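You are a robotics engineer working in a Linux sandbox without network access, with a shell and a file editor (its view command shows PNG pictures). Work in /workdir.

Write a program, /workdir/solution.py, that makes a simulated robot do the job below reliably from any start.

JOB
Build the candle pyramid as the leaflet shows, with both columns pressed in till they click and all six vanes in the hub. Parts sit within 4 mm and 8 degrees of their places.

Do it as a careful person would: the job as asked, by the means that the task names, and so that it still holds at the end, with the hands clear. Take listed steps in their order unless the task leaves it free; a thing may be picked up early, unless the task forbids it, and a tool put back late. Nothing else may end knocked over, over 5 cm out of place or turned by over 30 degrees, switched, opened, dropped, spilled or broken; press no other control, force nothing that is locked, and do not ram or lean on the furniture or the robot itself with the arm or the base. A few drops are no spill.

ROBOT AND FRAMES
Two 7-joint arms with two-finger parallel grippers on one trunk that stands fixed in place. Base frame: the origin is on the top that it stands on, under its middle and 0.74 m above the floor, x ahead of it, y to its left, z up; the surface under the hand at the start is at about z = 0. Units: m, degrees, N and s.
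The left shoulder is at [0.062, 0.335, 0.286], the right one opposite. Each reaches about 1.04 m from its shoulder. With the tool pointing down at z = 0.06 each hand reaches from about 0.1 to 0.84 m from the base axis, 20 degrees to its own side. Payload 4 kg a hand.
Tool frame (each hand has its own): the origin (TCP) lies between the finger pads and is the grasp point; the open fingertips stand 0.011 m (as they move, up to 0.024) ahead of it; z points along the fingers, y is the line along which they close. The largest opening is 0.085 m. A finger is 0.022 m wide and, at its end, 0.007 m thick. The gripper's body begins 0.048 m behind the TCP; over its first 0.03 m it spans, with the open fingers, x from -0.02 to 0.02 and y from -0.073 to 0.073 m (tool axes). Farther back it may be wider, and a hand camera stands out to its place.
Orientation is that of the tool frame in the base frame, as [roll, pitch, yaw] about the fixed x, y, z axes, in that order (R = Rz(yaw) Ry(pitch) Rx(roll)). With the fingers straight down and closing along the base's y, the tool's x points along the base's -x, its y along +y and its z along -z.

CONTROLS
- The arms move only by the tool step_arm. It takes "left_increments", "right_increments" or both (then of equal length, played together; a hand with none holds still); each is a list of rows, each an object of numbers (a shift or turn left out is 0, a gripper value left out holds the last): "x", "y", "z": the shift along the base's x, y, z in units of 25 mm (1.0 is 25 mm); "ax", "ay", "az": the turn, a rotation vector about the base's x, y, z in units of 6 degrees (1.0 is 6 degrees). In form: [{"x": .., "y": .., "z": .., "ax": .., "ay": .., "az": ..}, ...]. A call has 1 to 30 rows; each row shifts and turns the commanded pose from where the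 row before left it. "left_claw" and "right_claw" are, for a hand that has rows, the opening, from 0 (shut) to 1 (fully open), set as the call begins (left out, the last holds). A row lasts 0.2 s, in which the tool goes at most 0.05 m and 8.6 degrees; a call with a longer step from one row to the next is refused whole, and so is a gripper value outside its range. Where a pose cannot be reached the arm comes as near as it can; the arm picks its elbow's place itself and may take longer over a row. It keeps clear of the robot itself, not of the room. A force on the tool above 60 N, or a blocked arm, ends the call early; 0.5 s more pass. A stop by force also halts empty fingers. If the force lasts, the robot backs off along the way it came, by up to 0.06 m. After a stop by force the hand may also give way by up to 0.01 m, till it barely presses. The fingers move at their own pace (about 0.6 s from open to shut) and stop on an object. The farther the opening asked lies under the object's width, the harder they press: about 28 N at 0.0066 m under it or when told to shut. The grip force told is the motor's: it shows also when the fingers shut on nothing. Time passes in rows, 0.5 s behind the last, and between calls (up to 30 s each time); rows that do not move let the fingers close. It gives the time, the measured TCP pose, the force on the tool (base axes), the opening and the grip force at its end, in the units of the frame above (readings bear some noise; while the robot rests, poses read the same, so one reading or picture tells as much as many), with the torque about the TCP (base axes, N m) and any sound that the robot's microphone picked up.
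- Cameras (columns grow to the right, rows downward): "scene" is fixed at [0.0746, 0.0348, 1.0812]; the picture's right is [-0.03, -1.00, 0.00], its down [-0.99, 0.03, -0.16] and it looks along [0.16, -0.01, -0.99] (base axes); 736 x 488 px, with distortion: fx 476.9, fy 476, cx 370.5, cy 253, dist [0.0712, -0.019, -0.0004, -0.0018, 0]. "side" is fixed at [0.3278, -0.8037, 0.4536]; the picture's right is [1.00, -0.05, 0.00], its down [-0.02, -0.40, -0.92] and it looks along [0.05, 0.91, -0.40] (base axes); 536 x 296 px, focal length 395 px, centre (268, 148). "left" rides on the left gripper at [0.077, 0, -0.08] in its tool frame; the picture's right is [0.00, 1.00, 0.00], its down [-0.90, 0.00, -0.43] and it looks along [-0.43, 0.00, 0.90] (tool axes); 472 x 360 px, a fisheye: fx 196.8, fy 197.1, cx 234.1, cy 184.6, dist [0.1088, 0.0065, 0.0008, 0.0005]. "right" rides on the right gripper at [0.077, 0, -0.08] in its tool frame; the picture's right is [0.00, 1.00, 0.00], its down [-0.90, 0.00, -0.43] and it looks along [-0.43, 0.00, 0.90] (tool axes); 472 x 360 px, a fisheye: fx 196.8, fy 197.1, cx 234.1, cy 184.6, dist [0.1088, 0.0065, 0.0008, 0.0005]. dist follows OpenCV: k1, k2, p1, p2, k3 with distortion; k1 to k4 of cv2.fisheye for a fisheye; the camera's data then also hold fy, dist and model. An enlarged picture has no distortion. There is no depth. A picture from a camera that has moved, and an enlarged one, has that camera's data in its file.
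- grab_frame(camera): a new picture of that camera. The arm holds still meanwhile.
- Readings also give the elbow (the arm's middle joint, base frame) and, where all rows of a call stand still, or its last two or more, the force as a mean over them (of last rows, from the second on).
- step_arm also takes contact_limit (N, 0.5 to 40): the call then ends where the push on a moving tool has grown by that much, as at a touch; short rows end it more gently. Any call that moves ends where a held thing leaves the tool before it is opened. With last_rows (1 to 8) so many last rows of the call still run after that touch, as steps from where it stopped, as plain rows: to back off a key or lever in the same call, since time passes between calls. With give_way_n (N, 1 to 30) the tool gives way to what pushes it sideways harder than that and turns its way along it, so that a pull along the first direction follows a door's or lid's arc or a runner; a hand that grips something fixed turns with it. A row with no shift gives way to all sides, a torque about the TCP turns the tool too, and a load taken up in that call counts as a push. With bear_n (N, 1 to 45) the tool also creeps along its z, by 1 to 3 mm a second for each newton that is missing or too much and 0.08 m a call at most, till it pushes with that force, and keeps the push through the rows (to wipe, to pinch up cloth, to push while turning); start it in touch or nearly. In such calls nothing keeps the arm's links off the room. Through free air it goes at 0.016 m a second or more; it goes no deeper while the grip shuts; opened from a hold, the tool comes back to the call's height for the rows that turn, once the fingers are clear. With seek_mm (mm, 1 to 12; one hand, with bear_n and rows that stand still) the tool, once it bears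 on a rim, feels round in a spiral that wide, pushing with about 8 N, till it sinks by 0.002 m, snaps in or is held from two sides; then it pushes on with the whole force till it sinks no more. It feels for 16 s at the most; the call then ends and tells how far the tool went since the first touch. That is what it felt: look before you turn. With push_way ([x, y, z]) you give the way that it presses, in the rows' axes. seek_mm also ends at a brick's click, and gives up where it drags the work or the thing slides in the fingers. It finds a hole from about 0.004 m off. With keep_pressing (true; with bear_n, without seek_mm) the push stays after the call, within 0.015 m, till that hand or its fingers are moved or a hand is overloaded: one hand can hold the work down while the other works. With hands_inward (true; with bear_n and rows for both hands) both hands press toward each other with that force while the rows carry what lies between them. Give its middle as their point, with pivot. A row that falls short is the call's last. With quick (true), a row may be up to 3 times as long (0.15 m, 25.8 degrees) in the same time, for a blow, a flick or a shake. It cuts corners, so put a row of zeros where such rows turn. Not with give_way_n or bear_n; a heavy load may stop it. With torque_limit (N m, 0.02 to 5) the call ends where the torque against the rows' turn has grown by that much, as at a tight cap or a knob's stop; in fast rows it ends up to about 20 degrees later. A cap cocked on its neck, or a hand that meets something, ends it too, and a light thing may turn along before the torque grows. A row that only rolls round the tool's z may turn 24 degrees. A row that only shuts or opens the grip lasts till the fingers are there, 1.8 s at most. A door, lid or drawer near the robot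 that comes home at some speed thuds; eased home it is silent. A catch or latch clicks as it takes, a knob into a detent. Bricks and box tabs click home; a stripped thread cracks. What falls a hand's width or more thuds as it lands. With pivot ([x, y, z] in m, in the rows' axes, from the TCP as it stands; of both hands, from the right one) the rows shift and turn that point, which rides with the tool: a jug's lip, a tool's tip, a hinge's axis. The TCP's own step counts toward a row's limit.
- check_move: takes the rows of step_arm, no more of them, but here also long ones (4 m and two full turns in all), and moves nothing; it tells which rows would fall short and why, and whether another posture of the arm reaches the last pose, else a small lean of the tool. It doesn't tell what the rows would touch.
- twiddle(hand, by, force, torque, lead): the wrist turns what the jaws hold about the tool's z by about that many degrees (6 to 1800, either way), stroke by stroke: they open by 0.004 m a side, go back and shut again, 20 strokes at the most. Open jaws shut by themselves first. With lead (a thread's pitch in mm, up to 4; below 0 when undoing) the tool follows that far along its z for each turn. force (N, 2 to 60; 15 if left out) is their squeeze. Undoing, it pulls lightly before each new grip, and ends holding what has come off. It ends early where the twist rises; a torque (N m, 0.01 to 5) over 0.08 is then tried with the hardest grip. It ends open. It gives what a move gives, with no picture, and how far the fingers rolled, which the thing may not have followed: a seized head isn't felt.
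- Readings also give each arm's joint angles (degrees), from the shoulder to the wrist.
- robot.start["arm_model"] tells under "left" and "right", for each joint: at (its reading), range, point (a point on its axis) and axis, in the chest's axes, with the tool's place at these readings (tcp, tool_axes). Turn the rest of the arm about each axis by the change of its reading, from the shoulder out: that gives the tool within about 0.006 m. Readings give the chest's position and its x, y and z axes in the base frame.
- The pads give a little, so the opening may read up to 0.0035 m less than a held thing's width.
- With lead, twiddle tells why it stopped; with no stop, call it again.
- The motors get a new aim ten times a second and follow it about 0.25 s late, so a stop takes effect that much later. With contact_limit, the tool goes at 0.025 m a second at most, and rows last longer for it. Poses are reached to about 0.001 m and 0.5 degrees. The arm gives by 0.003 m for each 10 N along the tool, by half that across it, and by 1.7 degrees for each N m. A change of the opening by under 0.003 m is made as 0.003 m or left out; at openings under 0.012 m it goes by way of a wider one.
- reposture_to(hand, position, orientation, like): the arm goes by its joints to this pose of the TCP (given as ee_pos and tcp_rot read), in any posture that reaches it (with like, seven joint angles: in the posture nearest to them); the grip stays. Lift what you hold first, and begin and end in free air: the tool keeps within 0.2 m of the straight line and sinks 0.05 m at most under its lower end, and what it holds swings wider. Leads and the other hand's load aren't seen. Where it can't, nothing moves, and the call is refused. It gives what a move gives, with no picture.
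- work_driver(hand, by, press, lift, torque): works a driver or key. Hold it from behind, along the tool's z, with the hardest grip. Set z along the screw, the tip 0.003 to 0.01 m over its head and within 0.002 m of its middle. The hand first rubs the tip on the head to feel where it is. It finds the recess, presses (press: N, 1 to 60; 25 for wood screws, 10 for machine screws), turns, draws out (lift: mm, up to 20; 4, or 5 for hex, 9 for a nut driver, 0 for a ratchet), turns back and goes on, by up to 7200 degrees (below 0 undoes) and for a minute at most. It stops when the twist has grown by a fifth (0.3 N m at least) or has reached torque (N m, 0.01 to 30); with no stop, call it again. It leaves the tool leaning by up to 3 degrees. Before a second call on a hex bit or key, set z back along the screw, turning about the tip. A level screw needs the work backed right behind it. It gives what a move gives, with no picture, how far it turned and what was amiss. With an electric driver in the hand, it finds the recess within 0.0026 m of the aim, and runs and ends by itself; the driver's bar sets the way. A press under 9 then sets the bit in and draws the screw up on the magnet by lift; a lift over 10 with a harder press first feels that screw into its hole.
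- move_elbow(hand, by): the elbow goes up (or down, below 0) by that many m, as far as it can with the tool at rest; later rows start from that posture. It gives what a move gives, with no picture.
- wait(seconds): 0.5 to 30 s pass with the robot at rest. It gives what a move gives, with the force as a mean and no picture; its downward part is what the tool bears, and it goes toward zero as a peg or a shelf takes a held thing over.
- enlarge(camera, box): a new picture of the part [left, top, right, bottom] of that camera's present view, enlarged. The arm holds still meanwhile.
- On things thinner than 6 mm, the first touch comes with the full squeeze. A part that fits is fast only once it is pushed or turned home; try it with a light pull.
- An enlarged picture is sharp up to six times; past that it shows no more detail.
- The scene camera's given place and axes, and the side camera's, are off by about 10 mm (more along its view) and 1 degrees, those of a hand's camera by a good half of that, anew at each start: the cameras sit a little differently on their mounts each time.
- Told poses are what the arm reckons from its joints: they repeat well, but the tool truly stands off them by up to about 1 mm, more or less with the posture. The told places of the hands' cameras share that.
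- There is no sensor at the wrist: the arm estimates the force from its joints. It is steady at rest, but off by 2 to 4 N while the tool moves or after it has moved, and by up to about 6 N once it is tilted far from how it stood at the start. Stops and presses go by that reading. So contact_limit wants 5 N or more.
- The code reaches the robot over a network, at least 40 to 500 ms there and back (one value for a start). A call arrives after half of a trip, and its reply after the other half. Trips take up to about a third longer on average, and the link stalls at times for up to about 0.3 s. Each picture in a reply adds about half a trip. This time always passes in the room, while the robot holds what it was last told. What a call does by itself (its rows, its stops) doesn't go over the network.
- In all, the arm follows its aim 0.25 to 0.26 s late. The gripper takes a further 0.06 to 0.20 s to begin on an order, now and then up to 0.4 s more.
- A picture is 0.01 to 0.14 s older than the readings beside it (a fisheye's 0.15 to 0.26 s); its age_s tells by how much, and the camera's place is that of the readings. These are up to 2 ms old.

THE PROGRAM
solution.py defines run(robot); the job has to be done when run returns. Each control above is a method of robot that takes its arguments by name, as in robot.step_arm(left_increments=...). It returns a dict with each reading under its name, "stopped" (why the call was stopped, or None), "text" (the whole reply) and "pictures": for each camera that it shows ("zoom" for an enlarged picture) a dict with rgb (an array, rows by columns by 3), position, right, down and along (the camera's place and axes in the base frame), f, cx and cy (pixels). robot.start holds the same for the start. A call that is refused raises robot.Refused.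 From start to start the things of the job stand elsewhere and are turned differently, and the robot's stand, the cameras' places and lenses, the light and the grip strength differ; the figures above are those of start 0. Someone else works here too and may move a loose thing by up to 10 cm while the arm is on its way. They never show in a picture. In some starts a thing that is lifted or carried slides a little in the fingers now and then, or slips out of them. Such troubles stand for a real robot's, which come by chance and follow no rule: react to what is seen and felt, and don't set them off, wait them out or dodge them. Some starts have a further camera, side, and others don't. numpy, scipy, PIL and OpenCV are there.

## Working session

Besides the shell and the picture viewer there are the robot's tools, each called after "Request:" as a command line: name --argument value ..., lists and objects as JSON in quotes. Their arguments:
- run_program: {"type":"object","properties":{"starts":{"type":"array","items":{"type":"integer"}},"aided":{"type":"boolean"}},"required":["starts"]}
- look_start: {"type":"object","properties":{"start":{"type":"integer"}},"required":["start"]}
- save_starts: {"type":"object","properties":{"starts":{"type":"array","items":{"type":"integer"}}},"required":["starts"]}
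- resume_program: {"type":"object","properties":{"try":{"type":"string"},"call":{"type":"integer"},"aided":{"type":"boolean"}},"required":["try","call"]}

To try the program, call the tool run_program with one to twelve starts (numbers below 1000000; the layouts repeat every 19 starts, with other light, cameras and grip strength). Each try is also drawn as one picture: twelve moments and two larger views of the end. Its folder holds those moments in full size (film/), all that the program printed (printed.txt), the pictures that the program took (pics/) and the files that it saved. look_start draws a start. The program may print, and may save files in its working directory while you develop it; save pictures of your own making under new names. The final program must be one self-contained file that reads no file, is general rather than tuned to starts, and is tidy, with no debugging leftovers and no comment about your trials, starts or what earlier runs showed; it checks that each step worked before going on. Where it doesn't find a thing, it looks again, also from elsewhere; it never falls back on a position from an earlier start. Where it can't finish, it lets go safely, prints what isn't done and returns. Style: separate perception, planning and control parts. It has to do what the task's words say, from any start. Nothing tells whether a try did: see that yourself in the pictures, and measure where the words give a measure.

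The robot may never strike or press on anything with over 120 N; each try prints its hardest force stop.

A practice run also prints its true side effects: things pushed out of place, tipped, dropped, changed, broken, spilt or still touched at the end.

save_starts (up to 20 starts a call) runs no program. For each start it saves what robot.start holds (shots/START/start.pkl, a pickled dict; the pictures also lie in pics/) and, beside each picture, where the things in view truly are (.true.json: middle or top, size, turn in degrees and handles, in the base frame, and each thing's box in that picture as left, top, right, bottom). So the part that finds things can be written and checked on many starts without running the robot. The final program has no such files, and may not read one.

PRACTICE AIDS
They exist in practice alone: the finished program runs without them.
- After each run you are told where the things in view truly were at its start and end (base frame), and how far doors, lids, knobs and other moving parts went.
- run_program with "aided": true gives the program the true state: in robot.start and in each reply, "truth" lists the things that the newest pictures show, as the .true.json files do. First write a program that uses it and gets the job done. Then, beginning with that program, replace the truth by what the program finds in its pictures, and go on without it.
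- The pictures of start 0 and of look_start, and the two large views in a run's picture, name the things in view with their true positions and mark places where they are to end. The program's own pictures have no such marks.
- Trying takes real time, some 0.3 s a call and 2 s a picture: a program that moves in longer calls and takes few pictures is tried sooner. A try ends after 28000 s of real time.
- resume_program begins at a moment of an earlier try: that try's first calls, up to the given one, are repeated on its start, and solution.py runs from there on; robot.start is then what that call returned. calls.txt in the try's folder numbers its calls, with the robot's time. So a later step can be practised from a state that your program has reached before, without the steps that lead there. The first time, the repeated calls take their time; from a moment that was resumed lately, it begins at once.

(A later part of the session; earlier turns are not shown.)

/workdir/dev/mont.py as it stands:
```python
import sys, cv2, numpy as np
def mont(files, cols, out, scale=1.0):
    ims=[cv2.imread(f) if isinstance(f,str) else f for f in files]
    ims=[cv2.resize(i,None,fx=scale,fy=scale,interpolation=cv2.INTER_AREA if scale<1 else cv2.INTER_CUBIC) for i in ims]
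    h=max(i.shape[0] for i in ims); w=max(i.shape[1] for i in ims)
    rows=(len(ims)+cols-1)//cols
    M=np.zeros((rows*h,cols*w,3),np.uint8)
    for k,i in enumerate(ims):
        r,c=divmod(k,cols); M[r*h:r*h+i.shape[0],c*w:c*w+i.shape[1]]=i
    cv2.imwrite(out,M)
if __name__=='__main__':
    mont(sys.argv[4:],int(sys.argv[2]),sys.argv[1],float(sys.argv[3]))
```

View /workdir/view/m1.png

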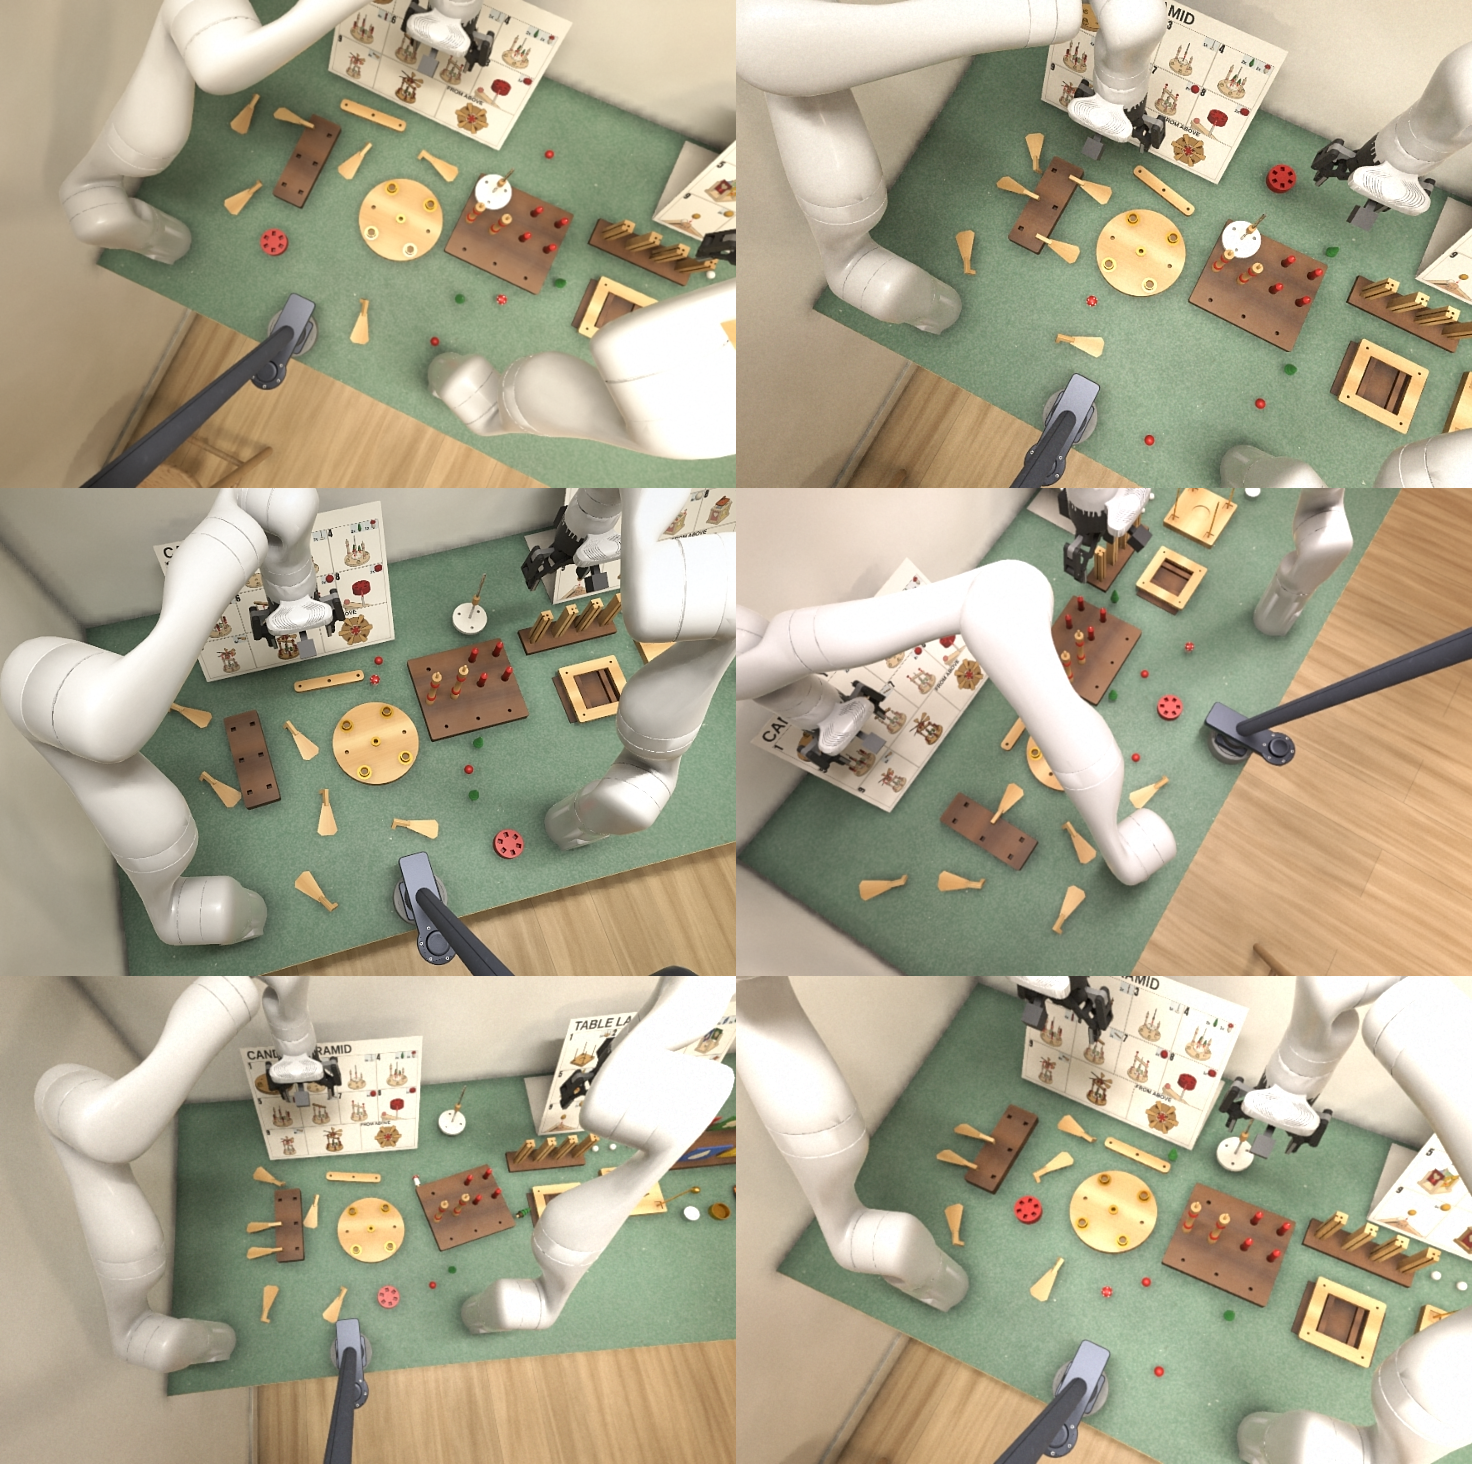

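View /workdir/view/m2.png

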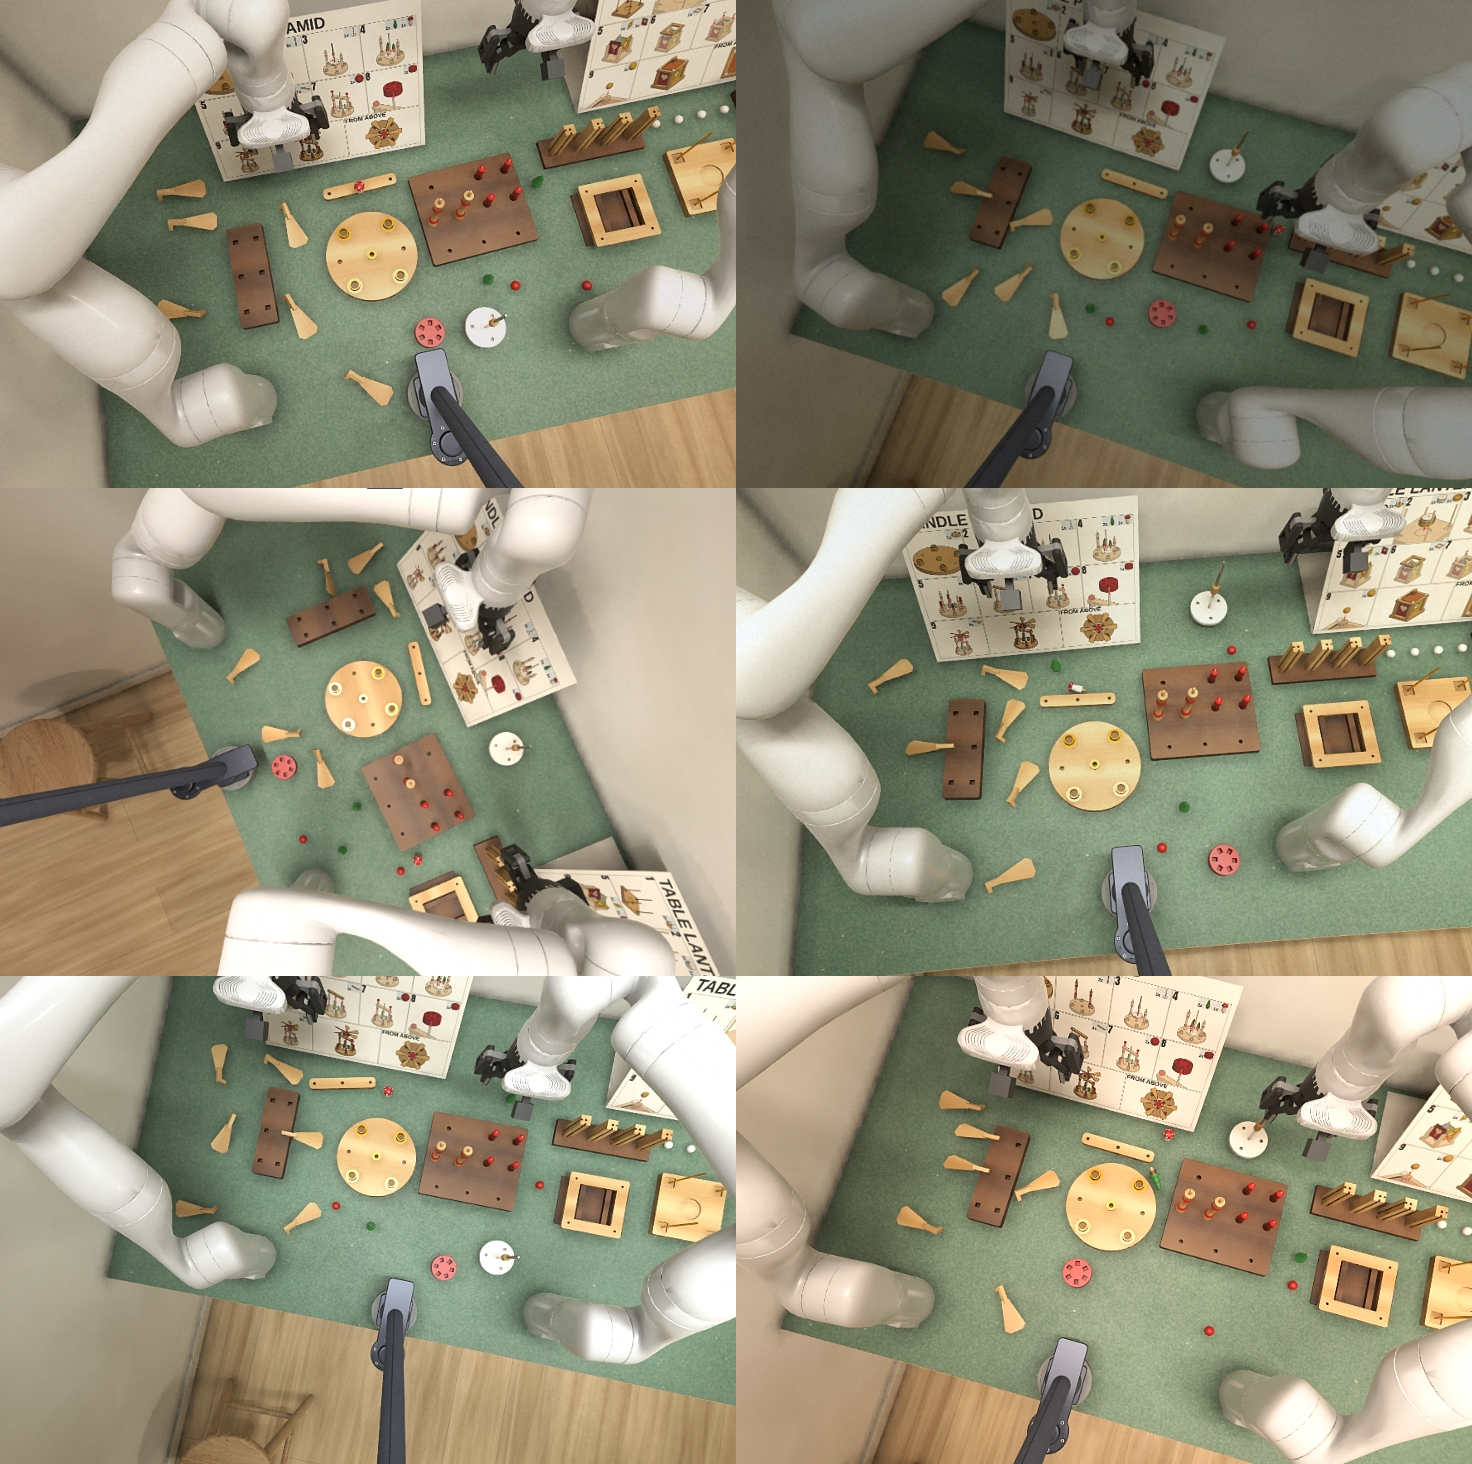

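View /workdir/view/m3.png

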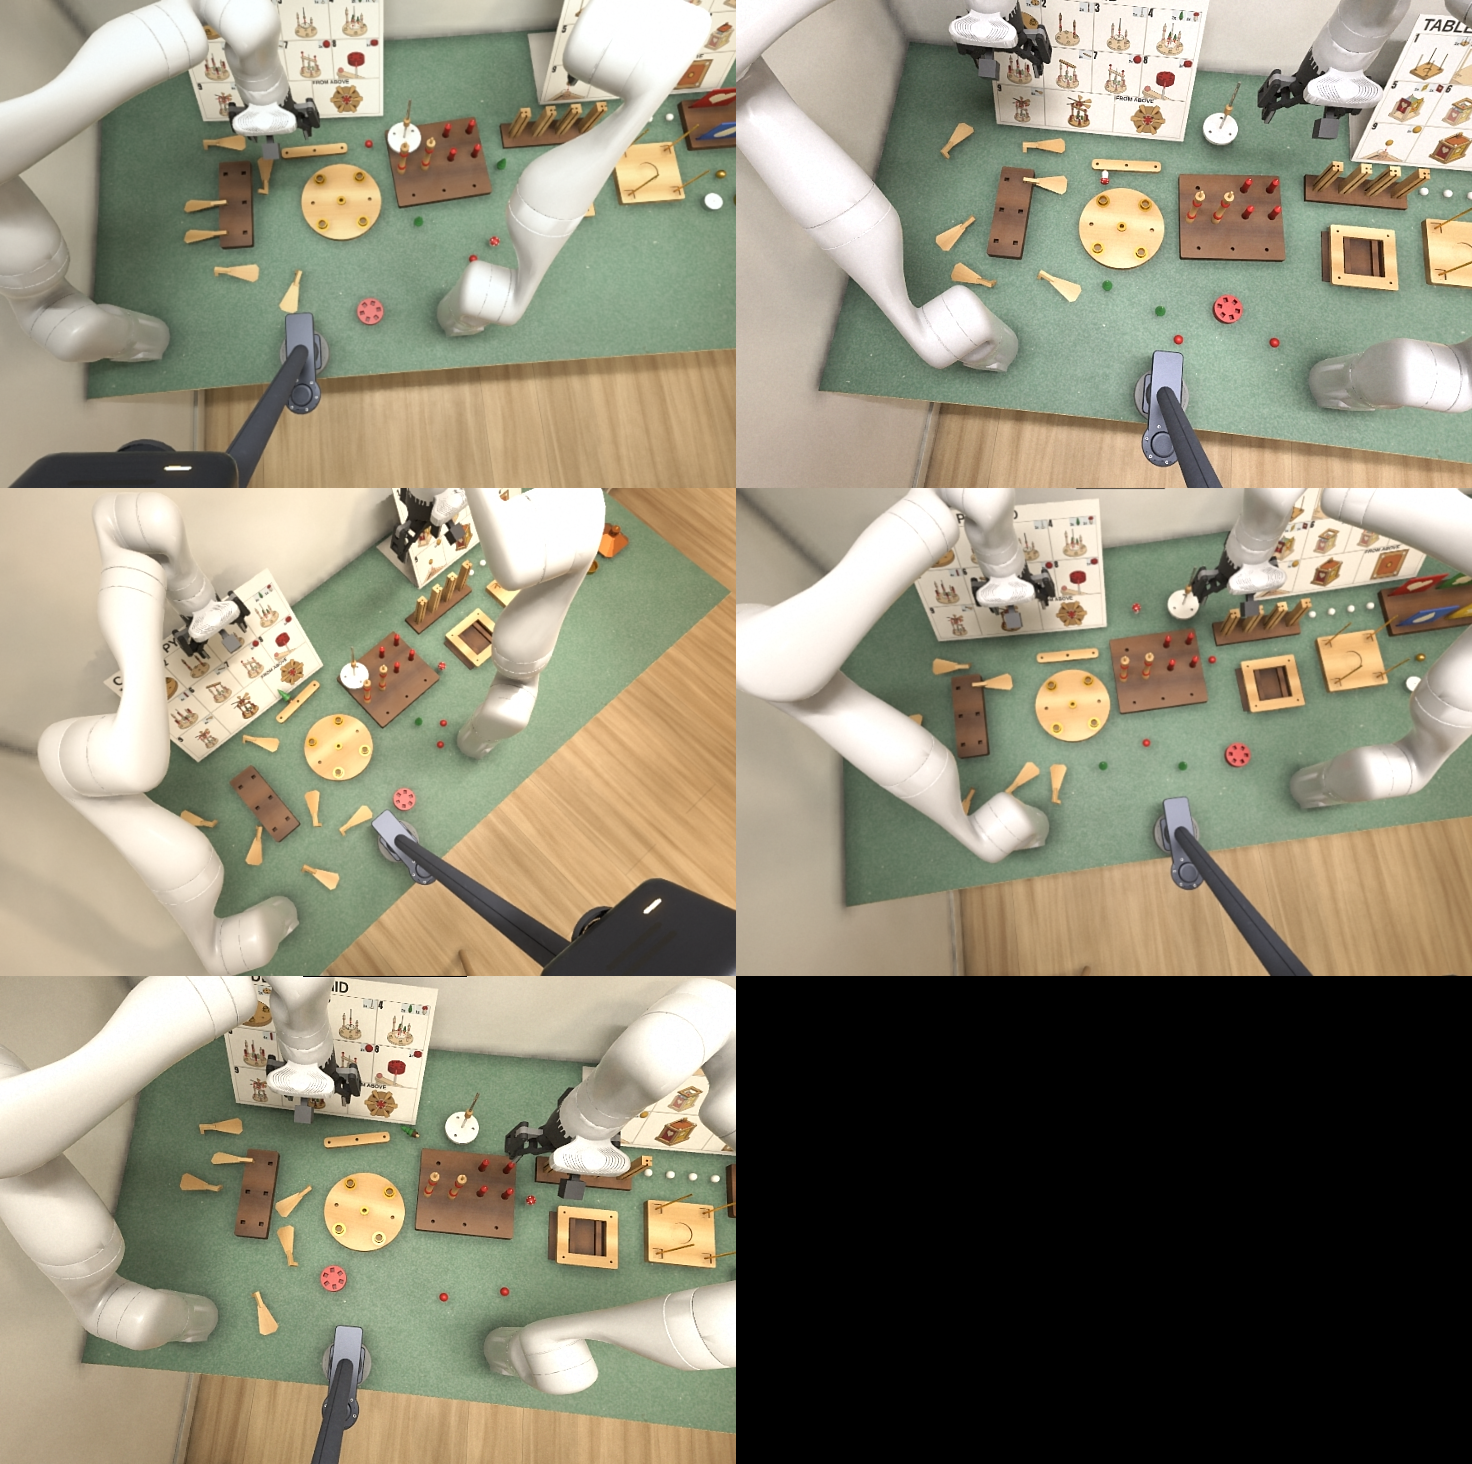

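```bash
cd /workdir && cat > dev/base.py <<'E'
import numpy as np, cv2, pickle, math
from scipy.spatial.transform import Rotation as Rot
np.set_printoptions(precision=4,suppress=True,linewidth=200)
def Rof(rpy): return Rot.from_euler('xyz',rpy,degrees=True).as_matrix()
DOWN=np.diag([-1.,1.,-1.])
def Rz(a): return Rot.from_euler('z',a,degrees=True).as_matrix()
def Ry(a): return Rot.from_euler('y',a,degrees=True).as_matrix()
def Rx(a): return Rot.from_euler('x',a,degrees=True).as_matrix()
class B:
    def __init__(s,robot):
        s.r=robot; s.last=dict(robot.start); s.n=0
    def pose(s,h): return np.array(s.last[h+'_ee_pos']),Rof(s.last[h+'_tcp_rot'])
    def upd(s,r): s.last.update(r); return r
    def rows(s,h,p,R,step=0.045,rot=8):
        p0,R0=s.pose(h)
        d=np.array(p)-p0; rv=Rot.from_matrix((R if R is not None else R0)@R0.T).as_rotvec(degrees=True)
        n=int(max(1,math.ceil(np.linalg.norm(d)/step),math.ceil(np.linalg.norm(rv)/rot)))
        row=dict(zip(['x','y','z','ax','ay','az'],[float(v) for v in list(d/n/0.025)+list(rv/n/6)]))
        return [row]*n
    def go(s,h,p,R=None,claw=None,step=0.045,**kw):
        rows=s.rows(h,p,R,step)
        while rows:
            a={h+'_increments':rows[:30]}; rows=rows[30:]
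            if claw is not None: a[h+'_claw']=claw
            r=s.upd(s.r.step_arm(**a,**kw))
            if r['stopped']: print('STOP',r['stopped']); break
        return r
    def save(s,name,pic):
        cv2.imwrite(name+'.png',pic['rgb'][:,:,::-1]); pickle.dump(pic,open(name+'.pkl','wb'))
    def zoom(s,cam,box,name):
        r=s.r.enlarge(camera=cam,box=box); s.save(name,r['pictures']['zoom']); return r
    def grab(s,cam,name):
        r=s.r.grab_frame(camera=cam); s.save(name,r['pictures'][cam]); return r
E
cat dev/base.py > solution.py; cat >> solution.py <<'E'
def run(robot):
    b=B(robot)
    print(robot.start.get('truth'))
    r=b.go('left',[0.42,0.06,0.30],Ry(-25)@DOWN)
    print(r['text']); print(r.keys(), r['pictures'].keys())
    r=b.grab('left','l0'); print(r['text'])
    r=b.zoom('left',[116,90,356,270],'z0'); print(r['text'], {k:(v if k!='rgb' else v.shape) for k,v in r['pictures']['zoom'].items()})
    r=b.zoom('left',[136,110,256,200],'z1')
    r=b.zoom('left',[226,110,346,200],'z2')
    r=b.zoom('left',[136,180,256,270],'z3')
    r=b.zoom('left',[226,180,346,270],'z4')
    r=b.zoom('scene',[240,0,440,133],'s0'); print(r['text'], {k:(v if k!='rgb' else v.shape) for k,v in r['pictures']['zoom'].items()})
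E
```

```text
(no output)
```

Request:
run_program --starts '[0]' --aided true

```text
start 0: the program ran to its end; ended at 3 s after 8 calls; force stops 0; side effects: none; picture: runs/003_start0/film.png
truly, at the start (base frame, m): round pyramid base middle [0.332, 0.002, 0.015], turned -89.0 degrees; red column knob middle [0.159, -0.2, 0.009], turned 133.0 degrees; red column knob middle [0.101, -0.243, 0.009], turned 70.0 degrees; white turntable middle [0.57, -0.209, 0.095], turned -176.0 degrees; small toadstool middle [0.509, -0.014, 0.018], turned -162.0 degrees; small fir tree middle [0.218, -0.131, 0.027], turned -27.0 degrees; small fir tree middle [0.204, -0.3, 0.027], turned -117.0 degrees; red candle middle [0.379, -0.257, 0.034], turned -91.0 degrees; red candle middle [0.378, -0.312, 0.034], turned -91.0 degrees; red candle middle [0.439, -0.258, 0.034], turned -91.0 degrees; red candle middle [0.438, -0.313, 0.034], turned -91.0 degrees; cross bar middle [0.484, 0.008, 0.005], turned -94.0 degrees; red vane hub middle [0.135, -0.126, 0.011], turned 92.0 degrees; wooden vane middle [0.423, 0.416, 0.006], turned 151.0 degrees; wooden vane middle [0.16, 0.268, 0.006], turned 5.0 degrees; wooden vane middle [0.201, 0.16, 0.007], turned -102.0 degrees
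truly, at the end (base frame, m): round pyramid base middle [0.332, 0.002, 0.015], turned -89.0 degrees; red column knob middle [0.159, -0.2, 0.009], turned 133.0 degrees; red column knob middle [0.101, -0.243, 0.009], turned 70.0 degrees; white turntable middle [0.57, -0.209, 0.095], turned -176.0 degrees; small toadstool middle [0.509, -0.014, 0.018], turned -162.0 degrees; small fir tree middle [0.218, -0.131, 0.027], turned -27.0 degrees; small fir tree middle [0.204, -0.3, 0.027], turned -117.0 degrees; red candle middle [0.379, -0.257, 0.034], turned -91.0 degrees; red candle middle [0.378, -0.312, 0.034], turned -91.0 degrees; red candle middle [0.439, -0.258, 0.034], turned -91.0 degrees; red candle middle [0.438, -0.313, 0.034], turned -91.0 degrees; cross bar middle [0.484, 0.008, 0.005], turned -94.0 degrees; red vane hub middle [0.135, -0.126, 0.011], turned 92.0 degrees; wooden vane middle [0.423, 0.416, 0.006], turned 151.0 degrees; wooden vane middle [0.16, 0.268, 0.006], turned 5.0 degrees; wooden vane middle [0.201, 0.16, 0.007], turned -102.0 degrees
size': [0.152, 0.024, 0.01], 'yaw': -94.0, 'tilt': 0, 'foot_top_z': [0.0, 0.01]}, {'name': 'red vane hub', 'centre': [0.135, -0.126, 0.011], 'size': [0.056, 0.055, 0.022], 'yaw': 92.0, 'tilt': 0, 'foot_top_z': [0.0, 0.022]}, {'name': 'wooden vane', 'centre': [0.423, 0.416, 0.006], 'size': [0.092, 0.035, 0.028], 'yaw': 151.0, 'tilt': 32, 'foot_top_z': [-0.023, 0.035]}, {'name': 'wooden vane', 'centre': [0.16, 0.268, 0.006], 'size': [0.092, 0.035, 0.028], 'yaw': 5.0, 'tilt': 32, 'foot_top_z': [-0.023, 0.035]}, {'name': 'wooden vane', 'centre': [0.201, 0.16, 0.007], 'size': [0.092, 0.035, 0.028], 'yaw': -102.0, 'tilt': 39, 'foot_top_z': [-0.022, 0.036]}]
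t: 1.5
left_ee_pos: [0.4195, 0.06, 0.2998]
left_tcp_rot: [-179.9, 25.2, -179.8]
left_wrist_force: [-0.3, 1.3, -0.3]
left_wrist_torque: [-0.15, -0.13, -0.09]
left_opening: 0.0852
left_finger_force: 0.1
left_joint angles: [30.7, 9.9, -22.1, 103.5, 29.0, 54.6, 113.4]
left_elbow: [0.1229, 0.2991, 0.701]
right_ee_pos: [0.3689, -0.2741, 0.3325]
right_tcp_rot: [-180.0, 0.0, -179.9]
right_wrist_force: [-0.1, 0.5, 0.3]
right_wrist_torque: [-0.06, -0.01, 0.01]
right_opening: 0.0852
right_finger_force: 0.0
right_joint angles: [117.9, -31.9, 71.9, 102.5, 30.2, 88.7, 130.3]
right_elbow: [0.1698, -0.5179, 0.6462]
left joints allow a turn about the tool's z of: [60.0, -300.0]
chest position: [-0.0002, 0.0001, 0.2857]
chest axes: [[1.0, 0.0001, 0.0], [-0.0001, 1.0, 0.0], [0.0, 0.0, 1.0]]
dict_keys(['stopped', 'text', 't', 'left_ee_pos', 'left_tcp_rot', 'left_wrist_force', 'left_wrist_torque', 'left_opening', 'left_finger_force', 'left_joint angles', 'left_elbow', 'right_ee_pos', 'right_tcp_rot', 'right_wrist_force', 'right_wrist_torque', 'right_opening', 'right_finger_force', 'right_joint angles', 'right_elbow', "left joints allow a turn about the tool's z of", 'chest position', 'chest axes', 'truth', 'pictures']) dict_keys([])
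taken
1.70 times; it has an f, cx and cy of its own {'position': array([0.3166, 0.0607, 0.3393]), 'right': array([-0.0009,  1.    , -0.0017]), 'down': array([0.6352, 0.0018, 0.7724]), 'along': array([ 0.7724, -0.0004, -0.6352]), 'f': 334.4, 'cx': 231.3, 'cy': 245.8, 'age_s': 0.182, 'rgb': (472, 472, 3)}
3.71 times; it has an f, cx and cy of its own {'position': array([0.0746, 0.0348, 1.0812]), 'right': array([-0.031 , -0.9995,  0.    ]), 'down': array([-0.9865,  0.0306, -0.1608]), 'along': array([ 0.1607, -0.005 , -0.987 ]), 'f': 1770.3, 'cx': 478.9, 'cy': 922.1, 'age_s': 0.049, 'rgb': (486, 736, 3)}
```

```bash
cd /workdir && ls runs/003_start0 runs/003_start0/*/ ; cat runs/003_start0/calls.txt; cd runs/003_start0; python3 ../../dev/mont.py ../../view/a.png 3 1.0 l0.png z0.png z1.png z2.png z3.png z4.png
```

```text
runs/003_start0:
calls.txt
film
film.png
l0.pkl
l0.png
pics
printed.txt
s0.pkl
s0.png
solution.py
z0.pkl
z0.png
z1.pkl
z1.png
z2.pkl
z2.png
z3.pkl
z3.png
z4.pkl
z4.png

runs/003_start0/film/:
00_0s.png
01_0s.png
02_0s.png
03_0s.png
04_0s.png
05_0s.png
06_3s.png
07_3s.png
08_3s.png
09_3s.png
10_3s.png
11_3s.png

runs/003_start0/pics/:
000_left.json
000_left.png
000_right.json
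000_right.png
000_scene.json
000_scene.png
000_side.json
000_side.png
002_left.json
002_left.png
003_zoom.json
003_zoom.png
004_zoom.json
004_zoom.png
005_zoom.json
005_zoom.png
006_zoom.json
006_zoom.png
007_zoom.json
007_zoom.png
008_zoom.json
008_zoom.png
1 1.5 s step_arm
2 1.6 s grab_frame
3 1.8 s enlarge
4 2.0 s enlarge
5 2.3 s enlarge
6 2.5 s enlarge
7 2.7 s enlarge
8 2.9 s enlarge
```

View /workdir/view/a.png

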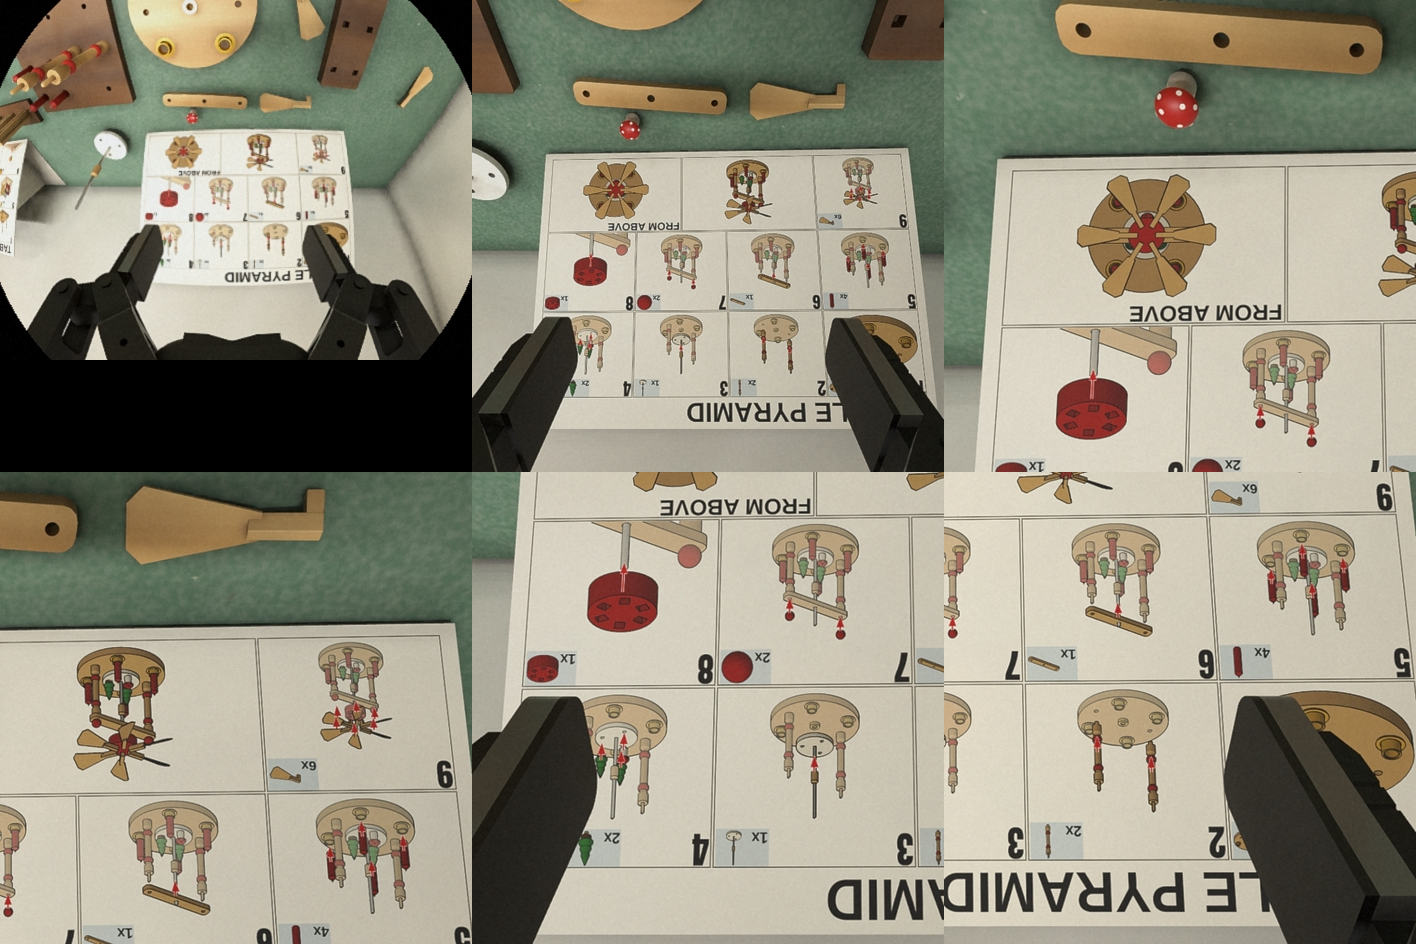

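```bash
cd /workdir && cat >> dev/base.py <<'E'
def project(pic,P):
    P=np.atleast_2d(P)-pic['position']
    X=np.stack([P@pic['right'],P@pic['down'],P@pic['along']],1)
    x,y=X[:,0]/X[:,2],X[:,1]/X[:,2]
    m=pic.get('model'); d=pic.get('dist')
    if m=='fisheye':
        r=np.hypot(X[:,0],X[:,1]); th=np.arctan2(r,X[:,2])
        td=th*(1+d[0]*th**2+d[1]*th**4+d[2]*th**6+d[3]*th**8)
        x,y=X[:,0]/np.maximum(r,1e-12)*td,X[:,1]/np.maximum(r,1e-12)*td
    elif m=='radial':
        r2=x*x+y*y; k=1+d[0]*r2+d[1]*r2**2+d[4]*r2**3
        x,y=x*k+2*d[2]*x*y+d[3]*(r2+2*x*x), y*k+d[2]*(r2+2*y*y)+2*d[3]*x*y
    return np.stack([pic['f']*x+pic['cx'],pic.get('fy',pic['f'])*y+pic['cy']],1)
def camof(b,h):
    p,R=b.pose(h); s=b.r.start; pic=s['pictures'][h]
    p0,R0=np.array(s[h+'_ee_pos']),Rof(s[h+'_tcp_rot']); D=R@R0.T
    c={k:v for k,v in pic.items() if k!='rgb'}
    c['position']=p+D@(pic['position']-p0)
    for k in('right','down','along'): c[k]=D@pic[k]
    return c
def zoomat(b,h,P,half,name):
    u,v=project(camof(b,h),P)[0]
    box=[int(max(0,u-half)),int(max(0,v-half)),int(min(472,u+half)),int(min(360,v+half))]
    r=b.zoom(h,box,name); z=r['pictures']['zoom']; print(name,box,r['text'][:12],z['f'],z['cx'],z['cy'],z['rgb'].shape, z['along'])
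    return z
E
cat dev/base.py > solution.py; cat >> solution.py <<'E'
def run(robot):
    b=B(robot)
    r=b.go('left',[0.50,0.0,0.22],Ry(-25)@DOWN)
    r=b.grab('left','l0')
    zoomat(b,'left',[0.65,-0.10,0.19],40,'a0')
    zoomat(b,'left',[0.65,0.0,0.19],40,'a1')
    zoomat(b,'left',[0.57,-0.07,0.05],35,'a2')
    zoomat(b,'left',[0.57,0.08,0.05],30,'a3')
    r=b.go('left',[0.50,-0.08,0.25],Ry(-25)@DOWN)
    r=b.grab('left','l1')
    zoomat(b,'left',[0.65,-0.10,0.19],40,'a4')
    r=b.go('left',[0.50,0.18,0.25],Ry(-25)@DOWN)
    zoomat(b,'left',[0.65,0.2,0.19],50,'a5')
    r=b.go('left',[0.36,0.18,0.25],DOWN)
    r=b.go('left',[0.33,0.0,0.15],DOWN)
    zoomat(b,'left',[0.332,0.002,0.015],90,'b0')
    zoomat(b,'left',[0.484,0.008,0.005],60,'b1')
    r=b.go('left',[0.22,0.16,0.08],DOWN)
    zoomat(b,'left',[0.201,0.16,0.007],70,'b2')
    zoomat(b,'left',[0.33,0.16,0.007],60,'b3')
    r=b.go('right',[0.28,-0.2,0.15],Ry(-30)@DOWN)
    zoomat(b,'right',[0.39,-0.18,0.07],70,'c0')
    zoomat(b,'right',[0.57,-0.209,0.095],55,'c1')
    zoomat(b,'right',[0.41,-0.28,0.03],50,'c2')
    r=b.go('right',[0.16,-0.2,0.09],DOWN)
    zoomat(b,'right',[0.135,-0.126,0.011],55,'c3')
    zoomat(b,'right',[0.159, -0.2, 0.009],30,'c4')
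    zoomat(b,'right',[0.218, -0.131, 0.027],40,'c5')
    print(b.last['text'])
E
```

```text
(no output)
```

Request:
run_program --starts '[0]'

```text
start 0: the program ran to its end; ended at 19 s after 26 calls; force stops 0; side effects: none; picture: runs/004_start0/film.png
truly, at the start (base frame, m): round pyramid base middle [0.332, 0.002, 0.015], turned -89.0 degrees; red column knob middle [0.159, -0.2, 0.009], turned 133.0 degrees; red column knob middle [0.101, -0.243, 0.009], turned 70.0 degrees; white turntable middle [0.57, -0.209, 0.095], turned -176.0 degrees; small toadstool middle [0.509, -0.014, 0.018], turned -162.0 degrees; small fir tree middle [0.218, -0.131, 0.027], turned -27.0 degrees; small fir tree middle [0.204, -0.3, 0.027], turned -117.0 degrees; red candle middle [0.379, -0.257, 0.034], turned -91.0 degrees; red candle middle [0.378, -0.312, 0.034], turned -91.0 degrees; red candle middle [0.439, -0.258, 0.034], turned -91.0 degrees; red candle middle [0.438, -0.313, 0.034], turned -91.0 degrees; cross bar middle [0.484, 0.008, 0.005], turned -94.0 degrees; red vane hub middle [0.135, -0.126, 0.011], turned 92.0 degrees; wooden vane middle [0.423, 0.416, 0.006], turned 151.0 degrees; wooden vane middle [0.16, 0.268, 0.006], turned 5.0 degrees; wooden vane middle [0.201, 0.16, 0.007], turned -102.0 degrees
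truly, at the end (base frame, m): round pyramid base middle [0.332, 0.002, 0.015], turned -89.0 degrees; red column knob middle [0.159, -0.2, 0.009], turned 133.0 degrees; red column knob middle [0.101, -0.243, 0.009], turned 70.0 degrees; white turntable middle [0.57, -0.209, 0.095], turned -176.0 degrees; small toadstool middle [0.509, -0.014, 0.018], turned -162.0 degrees; small fir tree middle [0.218, -0.131, 0.027], turned -27.0 degrees; small fir tree middle [0.204, -0.3, 0.027], turned -117.0 degrees; red candle middle [0.379, -0.257, 0.034], turned -91.0 degrees; red candle middle [0.378, -0.312, 0.034], turned -91.0 degrees; red candle middle [0.439, -0.258, 0.034], turned -91.0 degrees; red candle middle [0.438, -0.313, 0.034], turned -91.0 degrees; cross bar middle [0.484, 0.008, 0.005], turned -94.0 degrees; red vane hub middle [0.135, -0.126, 0.011], turned 92.0 degrees; wooden vane middle [0.423, 0.416, 0.006], turned 151.0 degrees; wooden vane middle [0.16, 0.268, 0.006], turned 5.0 degrees; wooden vane middle [0.201, 0.16, 0.007], turned -102.0 degrees
a0 [117, 226, 197, 306] 4.57 times;  899.9 643.0 -192.6 (472, 472, 3) [ 0.7702 -0.0003 -0.6378]
a1 [193, 229, 273, 309] 5.07 times;  997.5 242.2 -227.5 (472, 472, 3) [ 0.7702 -0.0004 -0.6378]
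a2 [147, 112, 217, 182] 6.12 times;  1205.3 576.5 483.7 (472, 472, 3) [ 0.7701 -0.0004 -0.6379]
a3 [260, 117, 320, 177] 7.12 times;  1401.3 -185.6 520.8 (472, 472, 3) [ 0.7701 -0.0004 -0.6379]
a4 [179, 206, 259, 286] 5.35 times;  1051.9 324.4 -114.8 (472, 472, 3) [ 0.7755 -0.0021 -0.6313]
a5 [198, 196, 298, 296] 4.23 times;  831.6 169.4 -48.1 (472, 472, 3) [ 0.7733 -0.0017 -0.6341]
b0 [145, 77, 325, 257] 2.32 times;  457.1 233.1 285.8 (472, 472, 3) [ 0.4261  0.0019 -0.9047]
b1 [178, 196, 298, 316] 3.41 times;  671.1 220.0 -38.9 (472, 472, 3) [ 0.4265  0.0006 -0.9045]
b2 [163, 97, 303, 237] 3.13 times;  615.5 239.8 297.9 (472, 472, 3) [ 0.4274 -0.001  -0.904 ]
b3 [173, 212, 293, 332] 3.25 times;  639.3 240.3 -89.6 (472, 472, 3) [ 0.427  -0.0002 -0.9042]
c0 [192, 118, 332, 258] 3.09 times;  608.5 138.0 223.6 (472, 472, 3) [ 0.7531 -0.0004 -0.658 ]
c1 [182, 202, 292, 312] 3.74 times;  736.3 223.2 -65.4 (472, 472, 3) [ 0.7527  0.0002 -0.6584]
c2 [141, 126, 241, 226] 4.41 times;  867.2 441.0 277.5 (472, 472, 3) [ 0.7527  0.0003 -0.6585]
c3 [272, 0, 382, 80] 2.64 times;  518.6 -107.7 745.1 (472, 472, 3) [ 0.6434  0.0002 -0.7656]
c4 [214, 15, 274, 75] 5.36 times;  1054.6 170.7 1102.4 (472, 472, 3) [ 0.6434  0.0002 -0.7655]
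c5 [273, 74, 353, 154] 4.67 times;  919.4 -184.5 613.0 (472, 472, 3) [ 0.6435  0.0001 -0.7655]
t: 17.8
left_ee_pos: [0.2197, 0.1603, 0.0806]
left_tcp_rot: [-179.9, -0.3, -179.9]
left_wrist_force: [-1.0, 1.9, -0.5]
left_wrist_torque: [-0.19, -0.15, -0.06]
left_opening: 0.0852
left_finger_force: 0.0
left_joint angles: [26.4, 20.0, -24.3, 142.0, 22.0, 21.2, 109.8]
left_elbow: [0.1892, 0.273, 0.6819]
right_ee_pos: [0.2482, -0.2092, 0.1537]
right_tcp_rot: [-179.8, 14.5, -179.8]
right_wrist_force: [0.2, -0.8, 1.2]
right_wrist_torque: [0.16, 0.22, 0.21]
right_opening: 0.0852
right_finger_force: 0.0
right_joint angles: [-37.2, -9.4, -72.5, 145.1, -0.9, 26.0, 144.9]
right_elbow: [-0.0052, -0.2928, 0.6999]
right hand out of reach, approached as far as the arm can: row 2 (row 2: joint 4 at its end (1 is at the shoulder); short by 0.023 m and 3.0 degrees)
right joints allow a turn about the tool's z of: [360.0, -50.0]
chest position: [-0.0002, 0.0001, 0.2857]
chest axes: [[1.0, 0.0, 0.0], [0.0, 1.0, 0.0], [0.0, 0.0, 1.0]]
```

```bash
cd /workdir/runs/004_start0; python3 -c "
import sys; sys.path.insert(0,'../../dev')
from mont import *
r=lambda f: cv2.imread(f+'.png')[::-1,::-1].copy()
mont([r(f) for f in 'a0 a1 a2 a3 a4 a5'.split()],3,'../../view/a.png')
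mont([r(f) for f in 'b0 b1 b2 b3 c0 c1 c2 c3 c5'.split()],3,'../../view/b.png')
"
```

```text
(no output)
```

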